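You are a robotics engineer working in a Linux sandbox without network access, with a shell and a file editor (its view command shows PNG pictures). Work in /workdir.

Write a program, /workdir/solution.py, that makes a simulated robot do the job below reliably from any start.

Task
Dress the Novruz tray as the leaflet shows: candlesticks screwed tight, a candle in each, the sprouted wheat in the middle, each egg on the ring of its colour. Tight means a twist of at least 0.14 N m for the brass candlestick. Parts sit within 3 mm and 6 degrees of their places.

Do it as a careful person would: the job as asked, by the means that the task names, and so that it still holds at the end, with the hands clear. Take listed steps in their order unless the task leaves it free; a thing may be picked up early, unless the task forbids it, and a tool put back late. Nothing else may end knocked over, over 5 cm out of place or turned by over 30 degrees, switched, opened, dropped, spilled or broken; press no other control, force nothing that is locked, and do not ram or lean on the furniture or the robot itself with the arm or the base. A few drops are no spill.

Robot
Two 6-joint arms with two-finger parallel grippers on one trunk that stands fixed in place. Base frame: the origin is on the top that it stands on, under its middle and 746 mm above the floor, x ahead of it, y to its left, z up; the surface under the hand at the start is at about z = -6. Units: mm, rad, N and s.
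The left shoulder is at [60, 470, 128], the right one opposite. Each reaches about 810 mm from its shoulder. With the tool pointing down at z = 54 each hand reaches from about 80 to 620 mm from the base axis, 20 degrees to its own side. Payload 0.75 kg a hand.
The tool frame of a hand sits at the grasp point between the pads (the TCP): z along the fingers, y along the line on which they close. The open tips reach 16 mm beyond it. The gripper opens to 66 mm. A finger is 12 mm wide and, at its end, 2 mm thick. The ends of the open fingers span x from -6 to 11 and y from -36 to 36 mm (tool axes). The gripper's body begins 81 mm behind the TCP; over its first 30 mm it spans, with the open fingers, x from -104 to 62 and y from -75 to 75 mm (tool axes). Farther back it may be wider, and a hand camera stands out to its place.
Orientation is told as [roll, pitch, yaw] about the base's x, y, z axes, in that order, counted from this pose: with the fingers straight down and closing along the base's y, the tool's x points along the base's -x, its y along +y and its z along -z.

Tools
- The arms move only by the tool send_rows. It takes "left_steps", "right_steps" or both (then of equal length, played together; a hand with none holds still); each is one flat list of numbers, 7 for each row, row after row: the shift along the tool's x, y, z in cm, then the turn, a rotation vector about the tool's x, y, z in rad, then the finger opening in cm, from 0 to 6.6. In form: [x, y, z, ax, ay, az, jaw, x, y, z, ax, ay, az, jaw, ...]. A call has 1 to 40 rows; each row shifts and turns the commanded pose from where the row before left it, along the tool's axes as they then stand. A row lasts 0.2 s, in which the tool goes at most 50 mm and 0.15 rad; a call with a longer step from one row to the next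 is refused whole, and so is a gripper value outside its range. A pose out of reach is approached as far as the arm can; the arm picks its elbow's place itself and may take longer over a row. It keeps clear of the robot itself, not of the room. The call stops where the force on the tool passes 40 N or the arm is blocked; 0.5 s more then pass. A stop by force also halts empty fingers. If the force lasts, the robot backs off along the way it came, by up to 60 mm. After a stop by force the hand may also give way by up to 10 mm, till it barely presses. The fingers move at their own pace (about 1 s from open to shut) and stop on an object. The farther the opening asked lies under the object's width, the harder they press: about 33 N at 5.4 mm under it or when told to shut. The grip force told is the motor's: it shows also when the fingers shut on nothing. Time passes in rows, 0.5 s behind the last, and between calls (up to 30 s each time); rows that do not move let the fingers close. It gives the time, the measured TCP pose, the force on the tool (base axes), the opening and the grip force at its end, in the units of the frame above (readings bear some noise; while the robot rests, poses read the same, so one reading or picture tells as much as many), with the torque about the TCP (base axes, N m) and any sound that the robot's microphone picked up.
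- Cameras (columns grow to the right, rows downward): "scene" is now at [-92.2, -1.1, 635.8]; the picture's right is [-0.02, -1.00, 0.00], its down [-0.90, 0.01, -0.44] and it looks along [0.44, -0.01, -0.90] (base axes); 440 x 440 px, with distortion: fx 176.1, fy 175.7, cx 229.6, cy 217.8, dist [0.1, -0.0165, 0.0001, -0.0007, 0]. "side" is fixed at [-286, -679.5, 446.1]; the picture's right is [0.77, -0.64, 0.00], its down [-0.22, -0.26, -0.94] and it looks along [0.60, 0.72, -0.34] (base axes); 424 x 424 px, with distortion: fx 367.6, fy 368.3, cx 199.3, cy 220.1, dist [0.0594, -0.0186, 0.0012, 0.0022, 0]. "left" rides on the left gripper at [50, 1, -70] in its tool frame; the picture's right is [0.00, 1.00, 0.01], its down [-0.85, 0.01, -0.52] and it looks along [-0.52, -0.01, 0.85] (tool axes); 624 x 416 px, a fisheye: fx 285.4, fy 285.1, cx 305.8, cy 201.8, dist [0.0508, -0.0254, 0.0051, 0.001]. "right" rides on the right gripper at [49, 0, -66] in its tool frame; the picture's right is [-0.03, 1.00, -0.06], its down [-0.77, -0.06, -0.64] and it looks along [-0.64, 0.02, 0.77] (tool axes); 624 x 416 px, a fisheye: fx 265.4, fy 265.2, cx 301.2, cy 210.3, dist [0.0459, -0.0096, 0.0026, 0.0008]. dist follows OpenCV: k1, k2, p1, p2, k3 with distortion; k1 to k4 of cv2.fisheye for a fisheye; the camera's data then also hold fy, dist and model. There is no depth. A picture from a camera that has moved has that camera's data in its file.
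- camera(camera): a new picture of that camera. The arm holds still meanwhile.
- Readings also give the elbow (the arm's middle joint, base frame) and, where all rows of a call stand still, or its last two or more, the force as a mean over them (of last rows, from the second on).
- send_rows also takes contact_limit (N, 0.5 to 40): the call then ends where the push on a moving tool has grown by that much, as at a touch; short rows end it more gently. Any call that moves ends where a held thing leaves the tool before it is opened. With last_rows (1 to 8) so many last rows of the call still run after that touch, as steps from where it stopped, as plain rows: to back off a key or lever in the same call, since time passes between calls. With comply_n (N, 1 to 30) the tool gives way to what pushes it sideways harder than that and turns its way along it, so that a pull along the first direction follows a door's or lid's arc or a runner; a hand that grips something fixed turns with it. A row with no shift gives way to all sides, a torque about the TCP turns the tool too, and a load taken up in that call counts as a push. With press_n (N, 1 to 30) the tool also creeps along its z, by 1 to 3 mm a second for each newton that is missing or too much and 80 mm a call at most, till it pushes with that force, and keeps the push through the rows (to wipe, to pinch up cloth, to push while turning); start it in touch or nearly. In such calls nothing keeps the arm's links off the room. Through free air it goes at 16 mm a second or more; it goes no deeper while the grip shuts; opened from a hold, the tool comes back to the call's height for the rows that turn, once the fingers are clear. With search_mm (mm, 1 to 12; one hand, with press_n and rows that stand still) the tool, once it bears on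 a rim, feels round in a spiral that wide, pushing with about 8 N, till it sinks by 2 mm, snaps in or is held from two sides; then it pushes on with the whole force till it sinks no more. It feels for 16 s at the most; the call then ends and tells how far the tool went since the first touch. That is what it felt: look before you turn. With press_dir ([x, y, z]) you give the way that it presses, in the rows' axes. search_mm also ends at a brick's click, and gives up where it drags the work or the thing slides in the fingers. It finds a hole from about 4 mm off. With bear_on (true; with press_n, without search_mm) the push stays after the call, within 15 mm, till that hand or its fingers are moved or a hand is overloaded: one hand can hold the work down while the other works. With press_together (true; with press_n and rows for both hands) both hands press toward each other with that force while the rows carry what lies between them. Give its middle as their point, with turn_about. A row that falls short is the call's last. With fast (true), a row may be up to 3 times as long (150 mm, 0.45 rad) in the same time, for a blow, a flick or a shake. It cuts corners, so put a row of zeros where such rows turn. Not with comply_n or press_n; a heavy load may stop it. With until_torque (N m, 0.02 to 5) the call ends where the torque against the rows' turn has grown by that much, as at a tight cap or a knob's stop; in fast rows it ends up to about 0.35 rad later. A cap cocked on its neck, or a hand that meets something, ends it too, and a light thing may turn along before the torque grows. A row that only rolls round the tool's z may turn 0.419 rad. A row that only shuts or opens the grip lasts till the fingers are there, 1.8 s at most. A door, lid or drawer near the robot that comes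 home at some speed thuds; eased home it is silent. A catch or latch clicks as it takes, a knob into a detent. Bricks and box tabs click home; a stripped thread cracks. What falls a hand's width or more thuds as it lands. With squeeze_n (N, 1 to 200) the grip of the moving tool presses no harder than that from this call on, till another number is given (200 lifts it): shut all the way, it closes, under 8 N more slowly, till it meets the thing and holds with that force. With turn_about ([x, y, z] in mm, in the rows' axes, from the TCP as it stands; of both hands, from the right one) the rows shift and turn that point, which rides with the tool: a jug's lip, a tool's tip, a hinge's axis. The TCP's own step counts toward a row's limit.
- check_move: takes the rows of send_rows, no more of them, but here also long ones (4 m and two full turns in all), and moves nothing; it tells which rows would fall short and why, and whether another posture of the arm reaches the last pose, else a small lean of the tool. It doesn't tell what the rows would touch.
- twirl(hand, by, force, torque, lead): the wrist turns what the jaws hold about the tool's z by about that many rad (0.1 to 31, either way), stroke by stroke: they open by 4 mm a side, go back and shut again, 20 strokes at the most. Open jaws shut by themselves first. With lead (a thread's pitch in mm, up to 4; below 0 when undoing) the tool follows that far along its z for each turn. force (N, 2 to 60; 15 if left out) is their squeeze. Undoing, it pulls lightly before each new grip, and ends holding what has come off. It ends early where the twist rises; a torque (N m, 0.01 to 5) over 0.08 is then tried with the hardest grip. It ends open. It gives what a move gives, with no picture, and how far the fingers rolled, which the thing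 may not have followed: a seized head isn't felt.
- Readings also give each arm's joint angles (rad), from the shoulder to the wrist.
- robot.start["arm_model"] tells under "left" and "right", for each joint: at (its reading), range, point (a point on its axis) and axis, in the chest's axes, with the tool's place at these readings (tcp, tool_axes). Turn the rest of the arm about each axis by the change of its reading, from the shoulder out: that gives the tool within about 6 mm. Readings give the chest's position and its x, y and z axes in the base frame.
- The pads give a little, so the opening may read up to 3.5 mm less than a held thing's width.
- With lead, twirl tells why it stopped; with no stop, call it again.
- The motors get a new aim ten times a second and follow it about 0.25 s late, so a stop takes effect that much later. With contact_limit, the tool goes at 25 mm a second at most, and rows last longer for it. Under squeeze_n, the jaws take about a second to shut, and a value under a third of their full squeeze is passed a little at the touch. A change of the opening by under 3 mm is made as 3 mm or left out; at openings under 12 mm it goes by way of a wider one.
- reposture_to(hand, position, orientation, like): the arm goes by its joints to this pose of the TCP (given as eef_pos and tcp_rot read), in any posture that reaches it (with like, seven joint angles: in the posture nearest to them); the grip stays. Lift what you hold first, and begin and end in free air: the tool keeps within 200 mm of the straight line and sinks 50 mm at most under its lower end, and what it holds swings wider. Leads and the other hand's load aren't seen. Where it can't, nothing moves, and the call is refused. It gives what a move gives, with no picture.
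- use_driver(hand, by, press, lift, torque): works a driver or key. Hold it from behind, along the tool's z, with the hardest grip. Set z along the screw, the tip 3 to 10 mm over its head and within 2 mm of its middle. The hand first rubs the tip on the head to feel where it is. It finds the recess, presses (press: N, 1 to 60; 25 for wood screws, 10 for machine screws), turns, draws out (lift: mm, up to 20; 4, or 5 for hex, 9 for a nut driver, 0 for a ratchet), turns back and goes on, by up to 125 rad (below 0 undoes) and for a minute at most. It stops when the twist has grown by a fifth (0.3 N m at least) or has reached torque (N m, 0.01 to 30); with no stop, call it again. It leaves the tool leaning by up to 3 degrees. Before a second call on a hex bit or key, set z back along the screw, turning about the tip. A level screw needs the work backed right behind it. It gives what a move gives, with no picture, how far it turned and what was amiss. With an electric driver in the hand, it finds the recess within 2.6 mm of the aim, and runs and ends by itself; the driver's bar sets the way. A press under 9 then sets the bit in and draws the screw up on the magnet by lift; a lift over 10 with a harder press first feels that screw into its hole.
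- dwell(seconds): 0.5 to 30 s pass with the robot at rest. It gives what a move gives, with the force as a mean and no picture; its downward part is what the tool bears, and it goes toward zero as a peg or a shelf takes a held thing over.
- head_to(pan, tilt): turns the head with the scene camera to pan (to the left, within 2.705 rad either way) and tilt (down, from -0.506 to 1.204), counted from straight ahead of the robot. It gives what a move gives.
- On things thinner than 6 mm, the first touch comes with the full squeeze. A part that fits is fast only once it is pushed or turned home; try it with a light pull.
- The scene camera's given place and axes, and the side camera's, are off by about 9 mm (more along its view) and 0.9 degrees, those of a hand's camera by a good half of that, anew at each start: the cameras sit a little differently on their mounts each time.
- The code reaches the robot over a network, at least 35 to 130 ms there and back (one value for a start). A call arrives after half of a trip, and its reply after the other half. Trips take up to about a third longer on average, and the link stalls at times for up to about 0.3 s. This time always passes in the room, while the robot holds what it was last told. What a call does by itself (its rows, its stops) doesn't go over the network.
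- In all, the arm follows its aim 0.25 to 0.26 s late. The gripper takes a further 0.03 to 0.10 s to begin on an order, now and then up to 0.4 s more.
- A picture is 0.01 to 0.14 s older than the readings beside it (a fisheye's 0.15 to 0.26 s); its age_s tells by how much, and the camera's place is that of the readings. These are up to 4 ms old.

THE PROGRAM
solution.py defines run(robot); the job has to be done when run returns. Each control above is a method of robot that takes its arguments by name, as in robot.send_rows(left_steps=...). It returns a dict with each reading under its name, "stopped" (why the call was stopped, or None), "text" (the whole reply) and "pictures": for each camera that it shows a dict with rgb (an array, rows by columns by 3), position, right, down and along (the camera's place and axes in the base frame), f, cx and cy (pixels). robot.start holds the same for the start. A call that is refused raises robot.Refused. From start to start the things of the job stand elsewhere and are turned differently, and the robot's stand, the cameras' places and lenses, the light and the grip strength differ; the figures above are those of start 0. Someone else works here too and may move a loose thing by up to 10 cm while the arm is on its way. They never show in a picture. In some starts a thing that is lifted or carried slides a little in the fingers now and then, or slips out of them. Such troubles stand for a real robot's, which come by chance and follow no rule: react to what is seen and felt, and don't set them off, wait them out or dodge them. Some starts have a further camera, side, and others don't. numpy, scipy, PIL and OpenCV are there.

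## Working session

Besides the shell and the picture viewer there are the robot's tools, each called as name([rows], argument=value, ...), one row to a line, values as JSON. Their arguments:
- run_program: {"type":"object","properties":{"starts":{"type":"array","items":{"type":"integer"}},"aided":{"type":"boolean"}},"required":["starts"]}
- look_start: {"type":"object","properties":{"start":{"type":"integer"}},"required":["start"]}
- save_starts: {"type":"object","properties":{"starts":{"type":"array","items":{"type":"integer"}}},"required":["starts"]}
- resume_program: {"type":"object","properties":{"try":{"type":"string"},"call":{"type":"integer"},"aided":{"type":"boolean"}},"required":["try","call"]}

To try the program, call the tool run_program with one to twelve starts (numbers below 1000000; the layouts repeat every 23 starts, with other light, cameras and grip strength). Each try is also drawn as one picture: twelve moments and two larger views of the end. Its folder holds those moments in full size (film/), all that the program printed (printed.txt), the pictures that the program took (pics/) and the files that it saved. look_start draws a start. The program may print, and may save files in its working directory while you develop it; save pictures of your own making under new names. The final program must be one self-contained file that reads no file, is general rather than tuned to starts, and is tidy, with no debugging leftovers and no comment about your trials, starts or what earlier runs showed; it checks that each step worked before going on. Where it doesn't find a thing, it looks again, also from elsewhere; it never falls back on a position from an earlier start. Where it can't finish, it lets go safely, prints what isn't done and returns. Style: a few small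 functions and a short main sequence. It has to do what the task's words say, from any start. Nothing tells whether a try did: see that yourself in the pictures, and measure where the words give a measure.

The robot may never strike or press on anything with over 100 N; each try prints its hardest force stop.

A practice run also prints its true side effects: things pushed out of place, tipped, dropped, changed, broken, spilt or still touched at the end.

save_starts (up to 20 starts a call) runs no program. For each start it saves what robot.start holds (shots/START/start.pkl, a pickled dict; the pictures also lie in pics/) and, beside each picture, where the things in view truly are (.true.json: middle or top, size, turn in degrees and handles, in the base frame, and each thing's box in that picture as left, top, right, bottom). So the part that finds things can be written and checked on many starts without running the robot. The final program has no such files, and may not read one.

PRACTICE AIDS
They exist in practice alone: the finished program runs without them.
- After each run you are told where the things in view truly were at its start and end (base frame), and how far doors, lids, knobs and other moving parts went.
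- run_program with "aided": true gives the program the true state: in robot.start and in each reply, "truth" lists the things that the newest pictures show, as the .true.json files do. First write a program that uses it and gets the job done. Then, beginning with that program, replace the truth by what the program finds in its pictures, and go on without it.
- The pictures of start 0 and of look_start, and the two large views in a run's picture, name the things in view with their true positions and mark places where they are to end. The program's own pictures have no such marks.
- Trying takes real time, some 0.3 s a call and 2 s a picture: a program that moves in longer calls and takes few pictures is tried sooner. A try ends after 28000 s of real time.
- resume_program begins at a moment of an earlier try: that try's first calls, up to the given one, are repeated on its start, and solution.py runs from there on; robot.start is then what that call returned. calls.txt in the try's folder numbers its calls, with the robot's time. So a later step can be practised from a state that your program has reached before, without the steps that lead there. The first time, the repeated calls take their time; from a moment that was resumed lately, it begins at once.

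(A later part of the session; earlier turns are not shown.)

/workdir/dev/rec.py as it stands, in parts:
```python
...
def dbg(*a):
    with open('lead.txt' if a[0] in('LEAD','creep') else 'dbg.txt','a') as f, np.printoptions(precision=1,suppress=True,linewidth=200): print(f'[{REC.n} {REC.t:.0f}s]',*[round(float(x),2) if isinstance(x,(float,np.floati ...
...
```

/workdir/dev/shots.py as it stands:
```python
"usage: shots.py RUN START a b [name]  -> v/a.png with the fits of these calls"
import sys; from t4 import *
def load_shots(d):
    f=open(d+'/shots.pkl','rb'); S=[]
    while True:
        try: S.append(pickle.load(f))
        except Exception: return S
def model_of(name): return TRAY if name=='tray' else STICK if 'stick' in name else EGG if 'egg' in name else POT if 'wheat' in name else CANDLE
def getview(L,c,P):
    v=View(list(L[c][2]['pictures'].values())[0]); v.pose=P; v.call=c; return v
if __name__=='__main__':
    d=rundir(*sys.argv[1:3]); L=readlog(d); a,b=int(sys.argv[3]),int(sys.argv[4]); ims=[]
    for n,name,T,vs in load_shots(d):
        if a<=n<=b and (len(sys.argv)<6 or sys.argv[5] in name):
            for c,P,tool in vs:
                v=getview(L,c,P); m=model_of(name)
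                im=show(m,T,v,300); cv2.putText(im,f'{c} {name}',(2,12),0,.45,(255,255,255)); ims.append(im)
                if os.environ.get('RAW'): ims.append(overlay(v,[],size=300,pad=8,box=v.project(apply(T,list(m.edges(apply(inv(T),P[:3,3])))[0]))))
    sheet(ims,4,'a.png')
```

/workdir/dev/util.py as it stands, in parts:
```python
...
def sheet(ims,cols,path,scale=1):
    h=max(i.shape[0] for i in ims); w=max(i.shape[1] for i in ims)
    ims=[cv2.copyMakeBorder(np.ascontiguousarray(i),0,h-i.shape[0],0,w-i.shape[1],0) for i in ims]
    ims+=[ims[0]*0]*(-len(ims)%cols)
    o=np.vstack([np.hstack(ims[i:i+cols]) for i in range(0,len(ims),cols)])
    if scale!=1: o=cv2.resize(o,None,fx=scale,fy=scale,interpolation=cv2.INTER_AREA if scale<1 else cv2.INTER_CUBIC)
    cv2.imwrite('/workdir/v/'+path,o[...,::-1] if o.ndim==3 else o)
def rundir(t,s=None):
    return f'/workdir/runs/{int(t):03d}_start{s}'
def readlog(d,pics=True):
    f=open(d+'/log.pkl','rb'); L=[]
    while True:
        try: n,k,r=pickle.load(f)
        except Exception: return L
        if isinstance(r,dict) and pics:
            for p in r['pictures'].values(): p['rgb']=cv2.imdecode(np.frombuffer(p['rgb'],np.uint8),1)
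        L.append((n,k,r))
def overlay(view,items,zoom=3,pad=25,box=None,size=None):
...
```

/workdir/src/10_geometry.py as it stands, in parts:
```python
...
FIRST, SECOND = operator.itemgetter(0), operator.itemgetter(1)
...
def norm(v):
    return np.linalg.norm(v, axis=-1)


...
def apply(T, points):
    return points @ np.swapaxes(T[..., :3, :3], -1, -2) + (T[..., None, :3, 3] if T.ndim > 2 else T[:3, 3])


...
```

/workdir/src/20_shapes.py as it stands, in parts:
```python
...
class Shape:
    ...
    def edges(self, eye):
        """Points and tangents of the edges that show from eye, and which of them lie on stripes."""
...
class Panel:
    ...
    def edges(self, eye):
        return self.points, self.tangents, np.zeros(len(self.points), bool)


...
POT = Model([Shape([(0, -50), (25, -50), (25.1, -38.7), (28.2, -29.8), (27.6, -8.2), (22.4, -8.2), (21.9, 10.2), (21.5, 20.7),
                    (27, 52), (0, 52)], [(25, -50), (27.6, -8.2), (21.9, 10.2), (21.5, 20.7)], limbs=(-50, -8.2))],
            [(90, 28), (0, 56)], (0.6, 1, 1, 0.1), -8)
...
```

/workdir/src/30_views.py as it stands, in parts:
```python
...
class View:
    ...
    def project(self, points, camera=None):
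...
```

View /workdir/v/a.png

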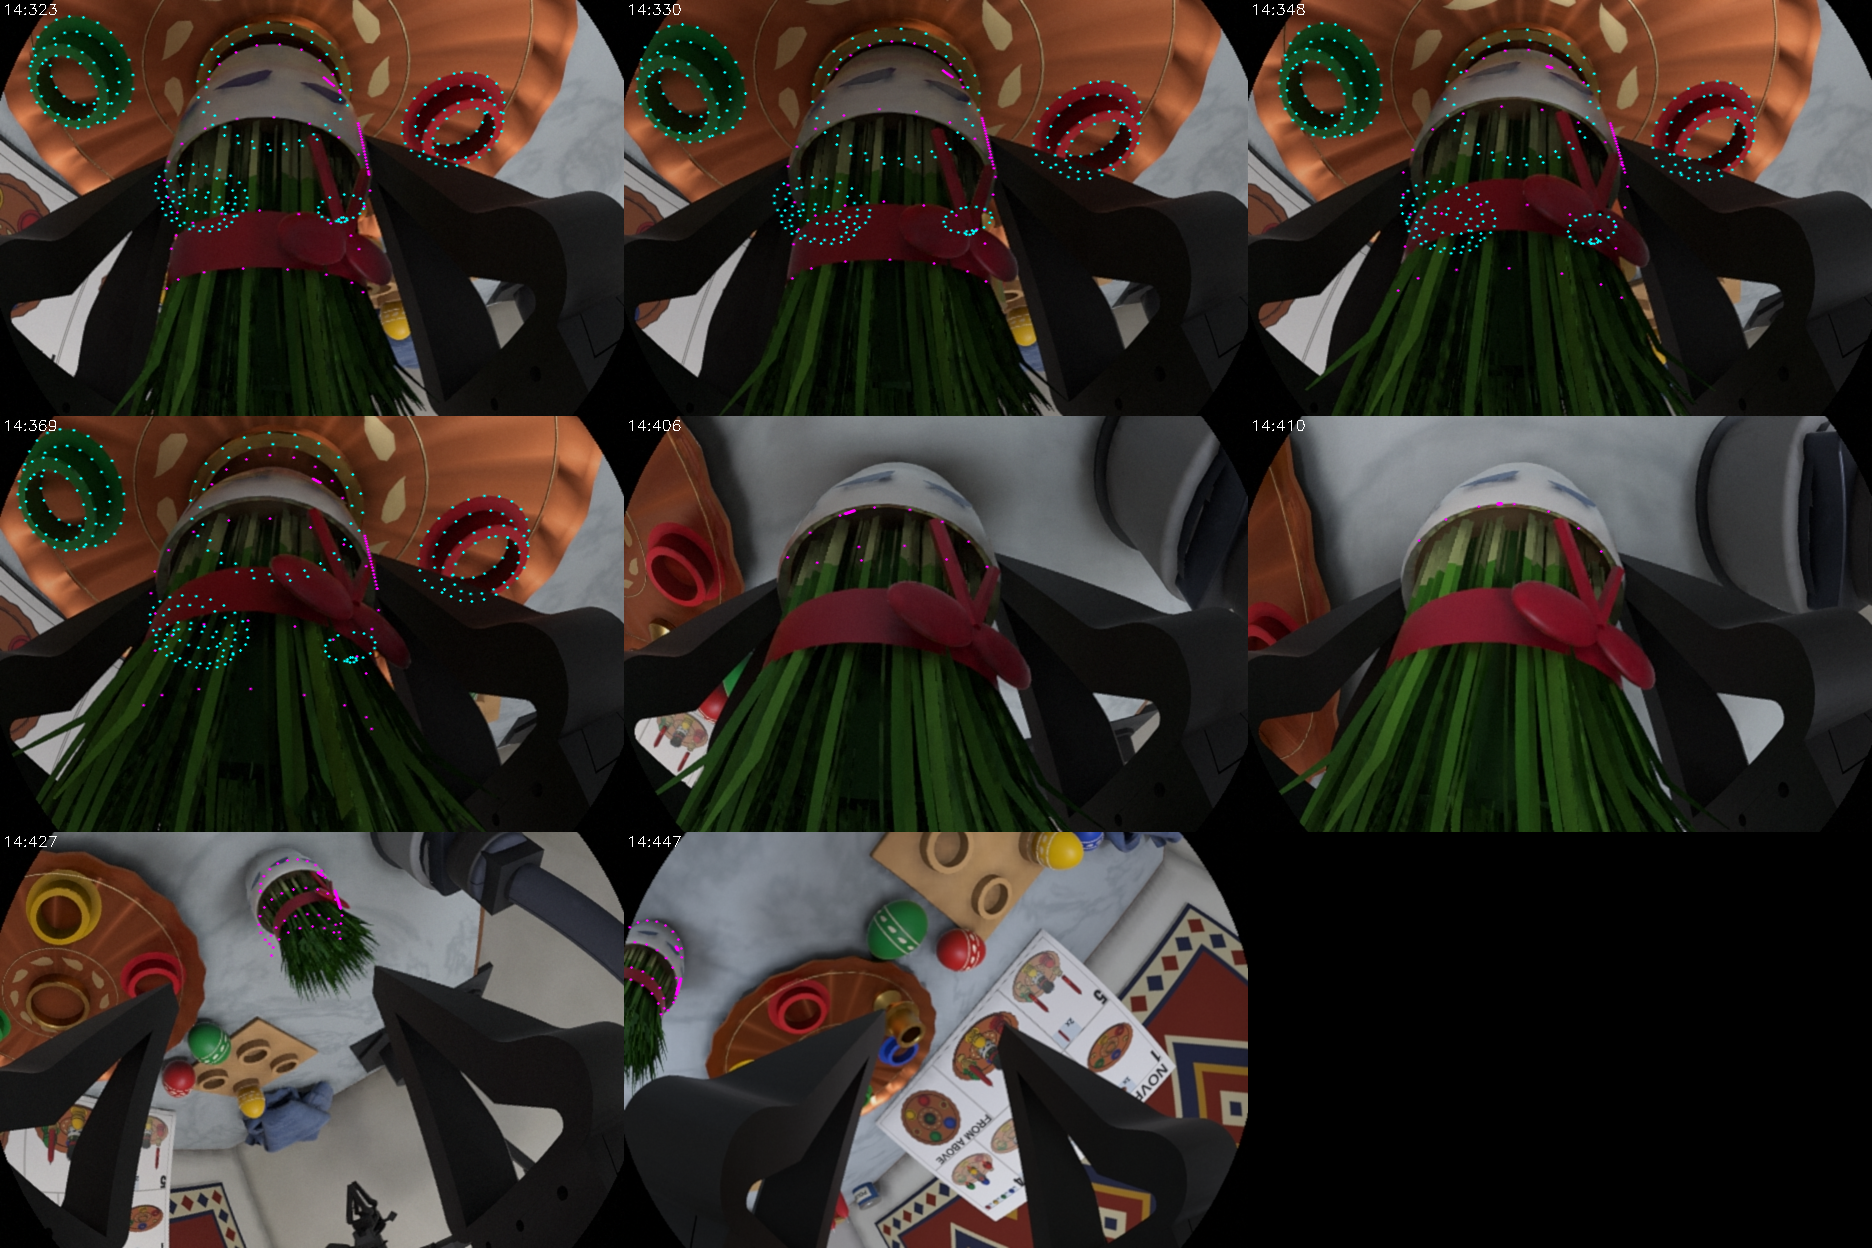

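```bash
cd /workdir/dev; cat t4.py | head -60; cat > t45.py <<'E'
import glob,re
for d in sorted(glob.glob('../runs/01[89]_*')+glob.glob('../runs/021_*')):
    on=False; out=''
    for l in open(d+'/dbg.txt'):
        if ' plan ' in l: on='wheat' in l
        if 'inspect sprouted' in l: out+=' I'+l.split('<')[0].split()[-1]
        if not on: continue
        if ' hover ' in l: out+=' H'+l.split('<')[0].split()[-1]
        if ' held ' in l: out+=' '+l.split('tilt')[0].split()[-1][1:]
    print(d[-11:],out)
E
python3 t45.py
```

```text
from sol import *; from util import *
np.set_printoptions(precision=2,suppress=True,linewidth=170)
def rect(w,T,e1,e2,r1,r2,res=0.25,step=10):
    a=np.arange(*r1,res); b=np.arange(*r2,res)
    P=a[None,:,None]*e1+b[:,None,None]*e2
    uv=np.float32(w.project(apply(T,P.reshape(-1,3))).reshape(len(b),len(a),2))
    im=cv2.remap(w.lens['rgb'],uv[...,0],uv[...,1],cv2.INTER_CUBIC)
    im=np.uint8(255*(im/255)**0.6); g=im.copy()
    for v in range(int(np.ceil(r1[0]/step)*step),r1[1],step):
        x=int((v-r1[0])/res); cv2.line(g,(x,0),(x,len(b)),(0,255,255),1); cv2.putText(im,str(v),(x+1,10),0,0.35,(255,255,0))
    for v in range(int(np.ceil(r2[0]/step)*step),r2[1],step):
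        y=int((v-r2[0])/res); cv2.line(g,(0,y),(len(a),y),(0,255,255),1); cv2.putText(im,str(v),(0,y-1),0,0.35,(255,255,0))
    return cv2.addWeighted(im,.8,g,.2,0)
if __name__=='__main__':
    out,V=views_of(5,0,View); H=[w for w in V if w.tag in('hand','jaw')]
    for w in H:
        if w.tag=='hand': print(apply(inv(w.d['other']),w.pose[:3,3]),w.d['ogap'])
    sheet([w.lens['rgb'] for w in H],4,'a.png',0.7)
def gauge(tray,s):
    tr=truth(s%23)[0]; return pose(tray[:3,:3]/size(tray),tray[:3,3])@inv(pose(rot(Z*np.radians(tr['yaw'])),[*tr['centre'][:2],tr['foot_top_z'][0]]))
SETS=[(8,s) for s in (4,8,9,11,15,16,18,19)]+[(5,0),(5,22)]
def show(m,T,w,size=260,reach=2):
    M=w.match(m,T,reach); P,_,_=m.edges(apply(inv(T),w.pose[:3,3]))
    return overlay(w,[(w.project(apply(T,P)),(0,255,255)),(M.targets,(255,0,255))],size=size,pad=8)
def side(w,T,hw,hh,res):
    e=apply(inv(T),w.pose[:3,3]); return rect(w,T,unit(np.cross(Z,e)),Z,(-hw,hw),(-hh,hh),res,5)
/018_start0  I0.61 H0.96 I0.66 I0.59 H0.86 .28 I0.57 H0.9 I0.61 H0.9 I0.65 H0.58 .58 .6 .59 .51 .47 I0.64
018_start15  I0.51 H0.53 .59 .69 .68 .55 .52 I0.65
018_start19  I0.7 H0.66 .69 .7 .73 .55 .54 I0.54
018_start22  I0.82 H0.74 .62 .61 .65 .65 I0.75 H0.75 .63 ne I0.89 I0.87 H0.72 .65 .61 .64 .65 I0.87 H0.86 .79 .67 .61 .41 .45 I0.57
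/018_start4  I0.68 H0.77 .67 .71 .7 .48 .44 I0.64
/018_start9  I0.5 H0.92 I0.6 I0.54 H0.61 .53 .64 .59 .49 .49 I0.59 H0.57 .46 .41 .43 .4 .4 .41 I0.64
/019_start1  I0.6 H0.59 .62 .58 .62 .53 .45 I0.71 I0.64
019_start11  I0.59 H0.52 .62 .53 .55 .5 .38 .56 I0.67 I0.55
/019_start2  I0.56 H0.6 .59 .66 .65 .62 .56 .71 .53 .52 I0.67 I0.58 H0.63 .55 .56 .62 .61 .61 I0.67
/019_start3  I0.65 H0.65 .57 .65 .62 .64 .44 .41 I0.66 I0.69
/019_start5  I0.5 H0.52 .54 .51 .56 .48 .48 I0.62
/019_start6 
/019_start7  I0.54 H0.43 .51 .57 .64 .58 .49 .49 I0.63
/019_start8  I0.47 H0.5 .51 .59 .52 .41 .37 I0.53
021_start12  I0.65 I0.52 H0.57 .45 ne I0.35 I0.69 H0.85 I0.63 H0.88 I0.64 H0.86 I0.66 H0.75 .55 .66 .69 I0.79 H0.8 .58 .58 .6 .58 .56 .57 .44 I0.6 I0.58
021_start13  I0.6 H0.55 .46 .54 .54 .54 .41 I0.7 I0.69
021_start14  I0.59 H0.5 .4 .44 .41 .4 .43 .5 .5 .51 .35 .42 .35 .32 .3 .39 .38 .39 .38 .41 .36 .51 .44 .84 I0.3 I0.41 I0.19 I0.0 I0.51 I0.49 I0.19 I0.44 I0.36 I0.63 H0.57 .49 .58 .61 .52 .51 I0.69 I0.62
021_start16  I0.64 H0.48 .52 .59 .59 .5 I0.68 I0.62
021_start17  I0.58 H0.73 .54 .57 .59 .56 .49 .62 .56 .42 .57 .58 .55 .58 .52 .56 .62 .59 .46 I0.67 I0.66
021_start18  I0.57 H0.63 .64 .66 .7 .56 I0.61 I0.6
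021_start20 
021_start21  I0.52 H0.5 .53 .47 .54 .48 .44 I0.55 I0.53
```

```bash
cd /workdir/dev; cat > t46.py <<'E'
from ck import *
ims=[]
for run,s,calls in((21,14,(309,311,323)),(21,17,(366,368,380)),(21,21,(278,280,292))):
    d=rundir(run,s); L=readlog(d); S=[x for x in load_shots(d) if 'wheat' in x[1]]
    for call in calls:
        n,name,T,vs=min(S,key=lambda x:abs(x[0]-call)); c,P,tool=vs[-1]; v=getview(L,c,P)
        p,_,_=POT.edges(apply(inv(T),P[:3,3])); im=overlay(v,[(v.project(apply(T,p)),(0,255,255))],size=520,pad=12); im=np.uint8(255*(im/255)**.7); cv2.putText(im,f'{s}:{c}',(2,14),0,.5,(255,255,255)); ims.append(im)
sheet(ims,3,'a.png')
E
python3 t46.py
```

```text
(no output)
```

View /workdir/v/a.png

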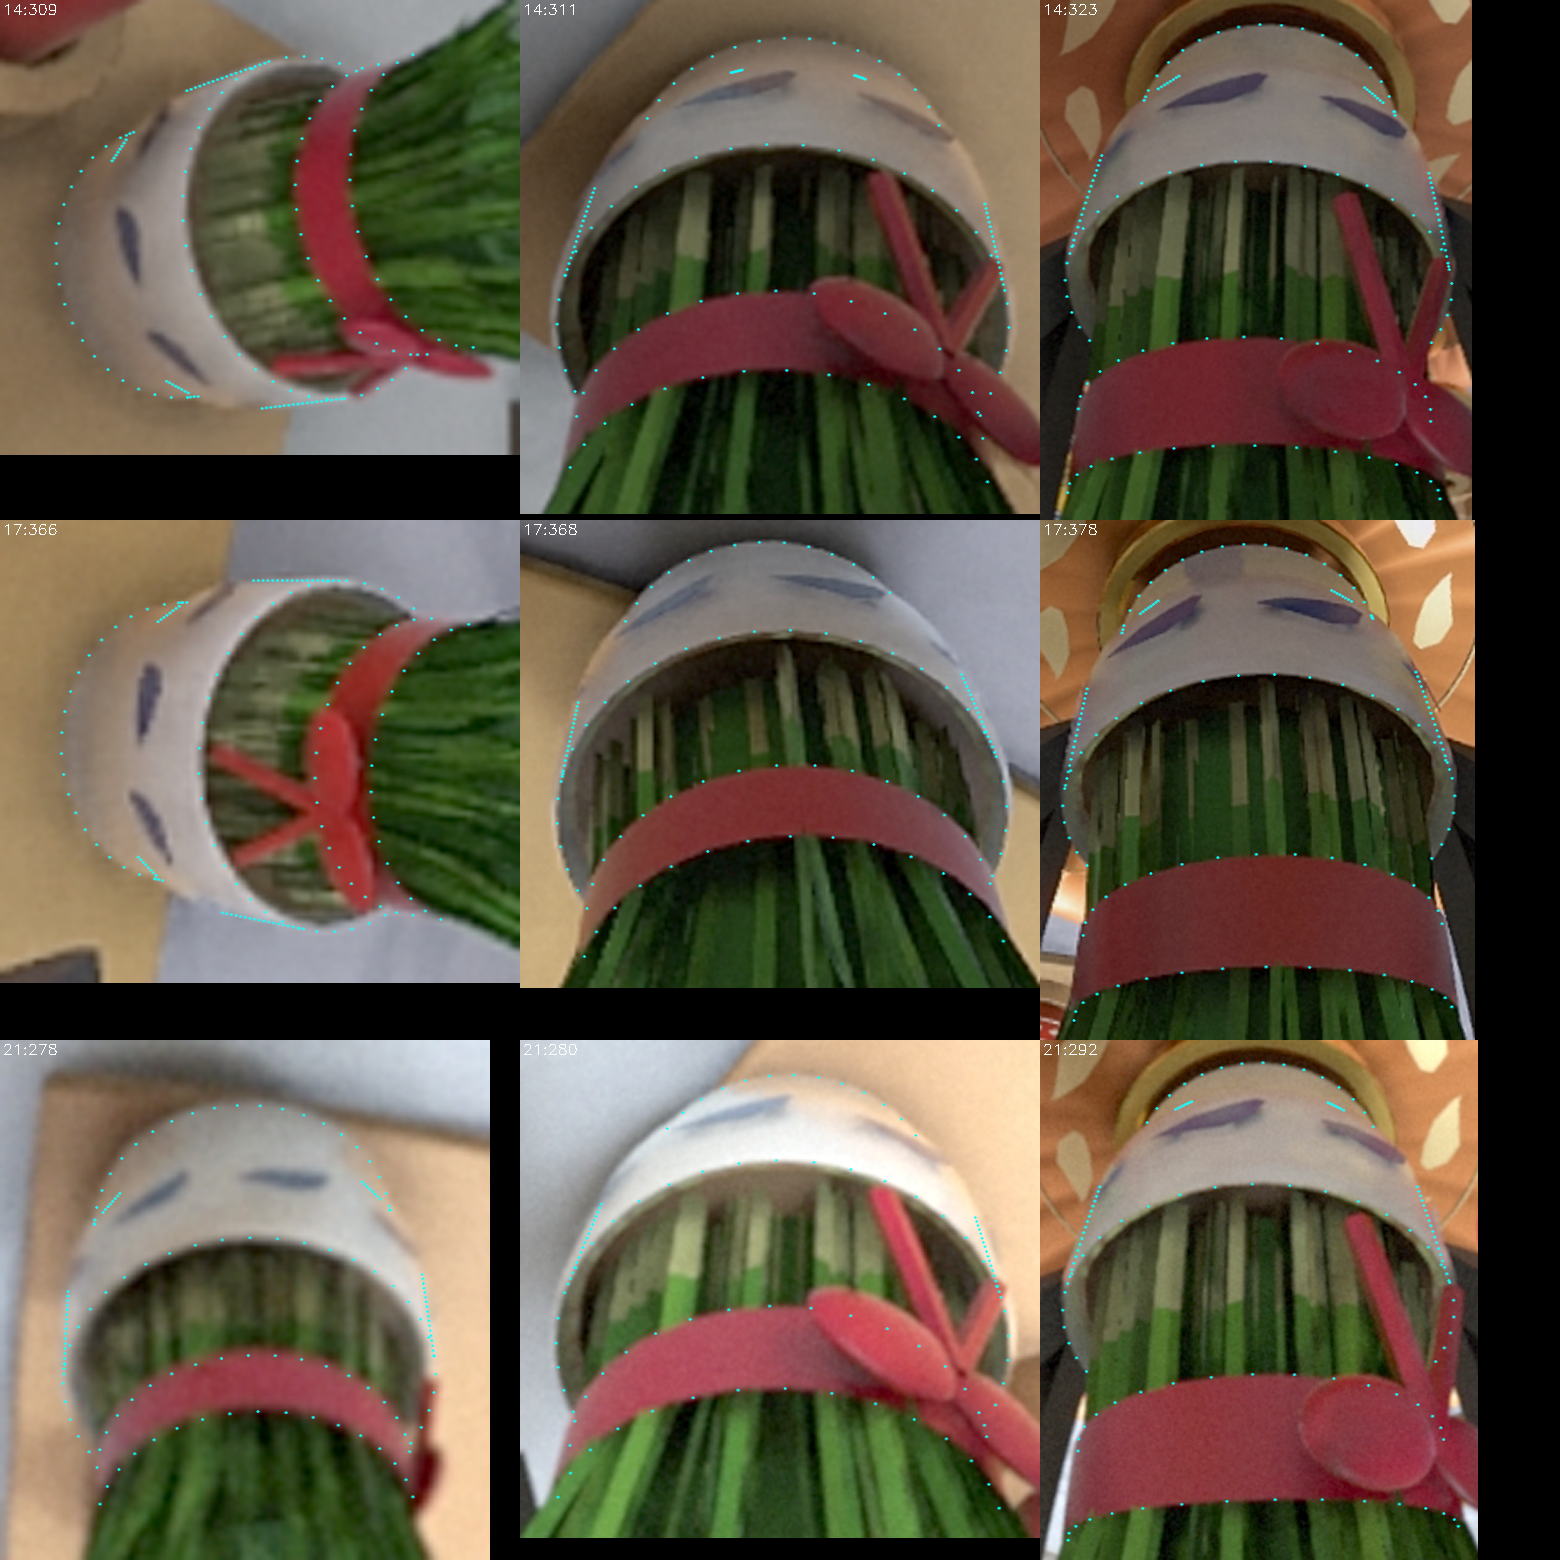

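```bash
cd /workdir/dev; cat > t47.py <<'E'
from ck import *
ims=[]
for run,s in((21,12),(18,0),(18,9),(18,22)):
    d=rundir(run,s); L=readlog(d); C=[]
    for n,name,T,vs in load_shots(d):
        if 'wheat' in name:
            for c,P,tool in vs:
                e=apply(inv(T),P[:3,3]); C.append((abs(e[2]+35)/norm(e)+norm(e)/600,c,P,T))
    C.sort(key=FIRST)
    for k,c,P,T in C[:2]:
        v=getview(L,c,P); e=apply(inv(T),P[:3,3]); print(s,c,e)
        p,_,_=POT.edges(e); im=overlay(v,[(v.project(apply(T,p)),(0,255,255))],size=480,pad=12); im=np.uint8(255*(im/255)**.7); cv2.putText(im,f'{s}:{c}',(2,14),0,.5,(255,255,255)); ims.append(im)
sheet(ims,4,'a.png')
E
python3 t47.py
```

```text
12 368 [-106.15   -0.57  -13.17]
12 395 [-186.88  -21.09  -20.4 ]
0 413 [ 52.69 -49.21  20.59]
0 410 [ 51.9  -48.78  22.07]
9 323 [-15.48  66.08  13.87]
9 320 [-15.38  65.94  14.33]
22 350 [-112.54   -5.22  -15.59]
22 294 [-112.32   -3.8   -15.25]
```

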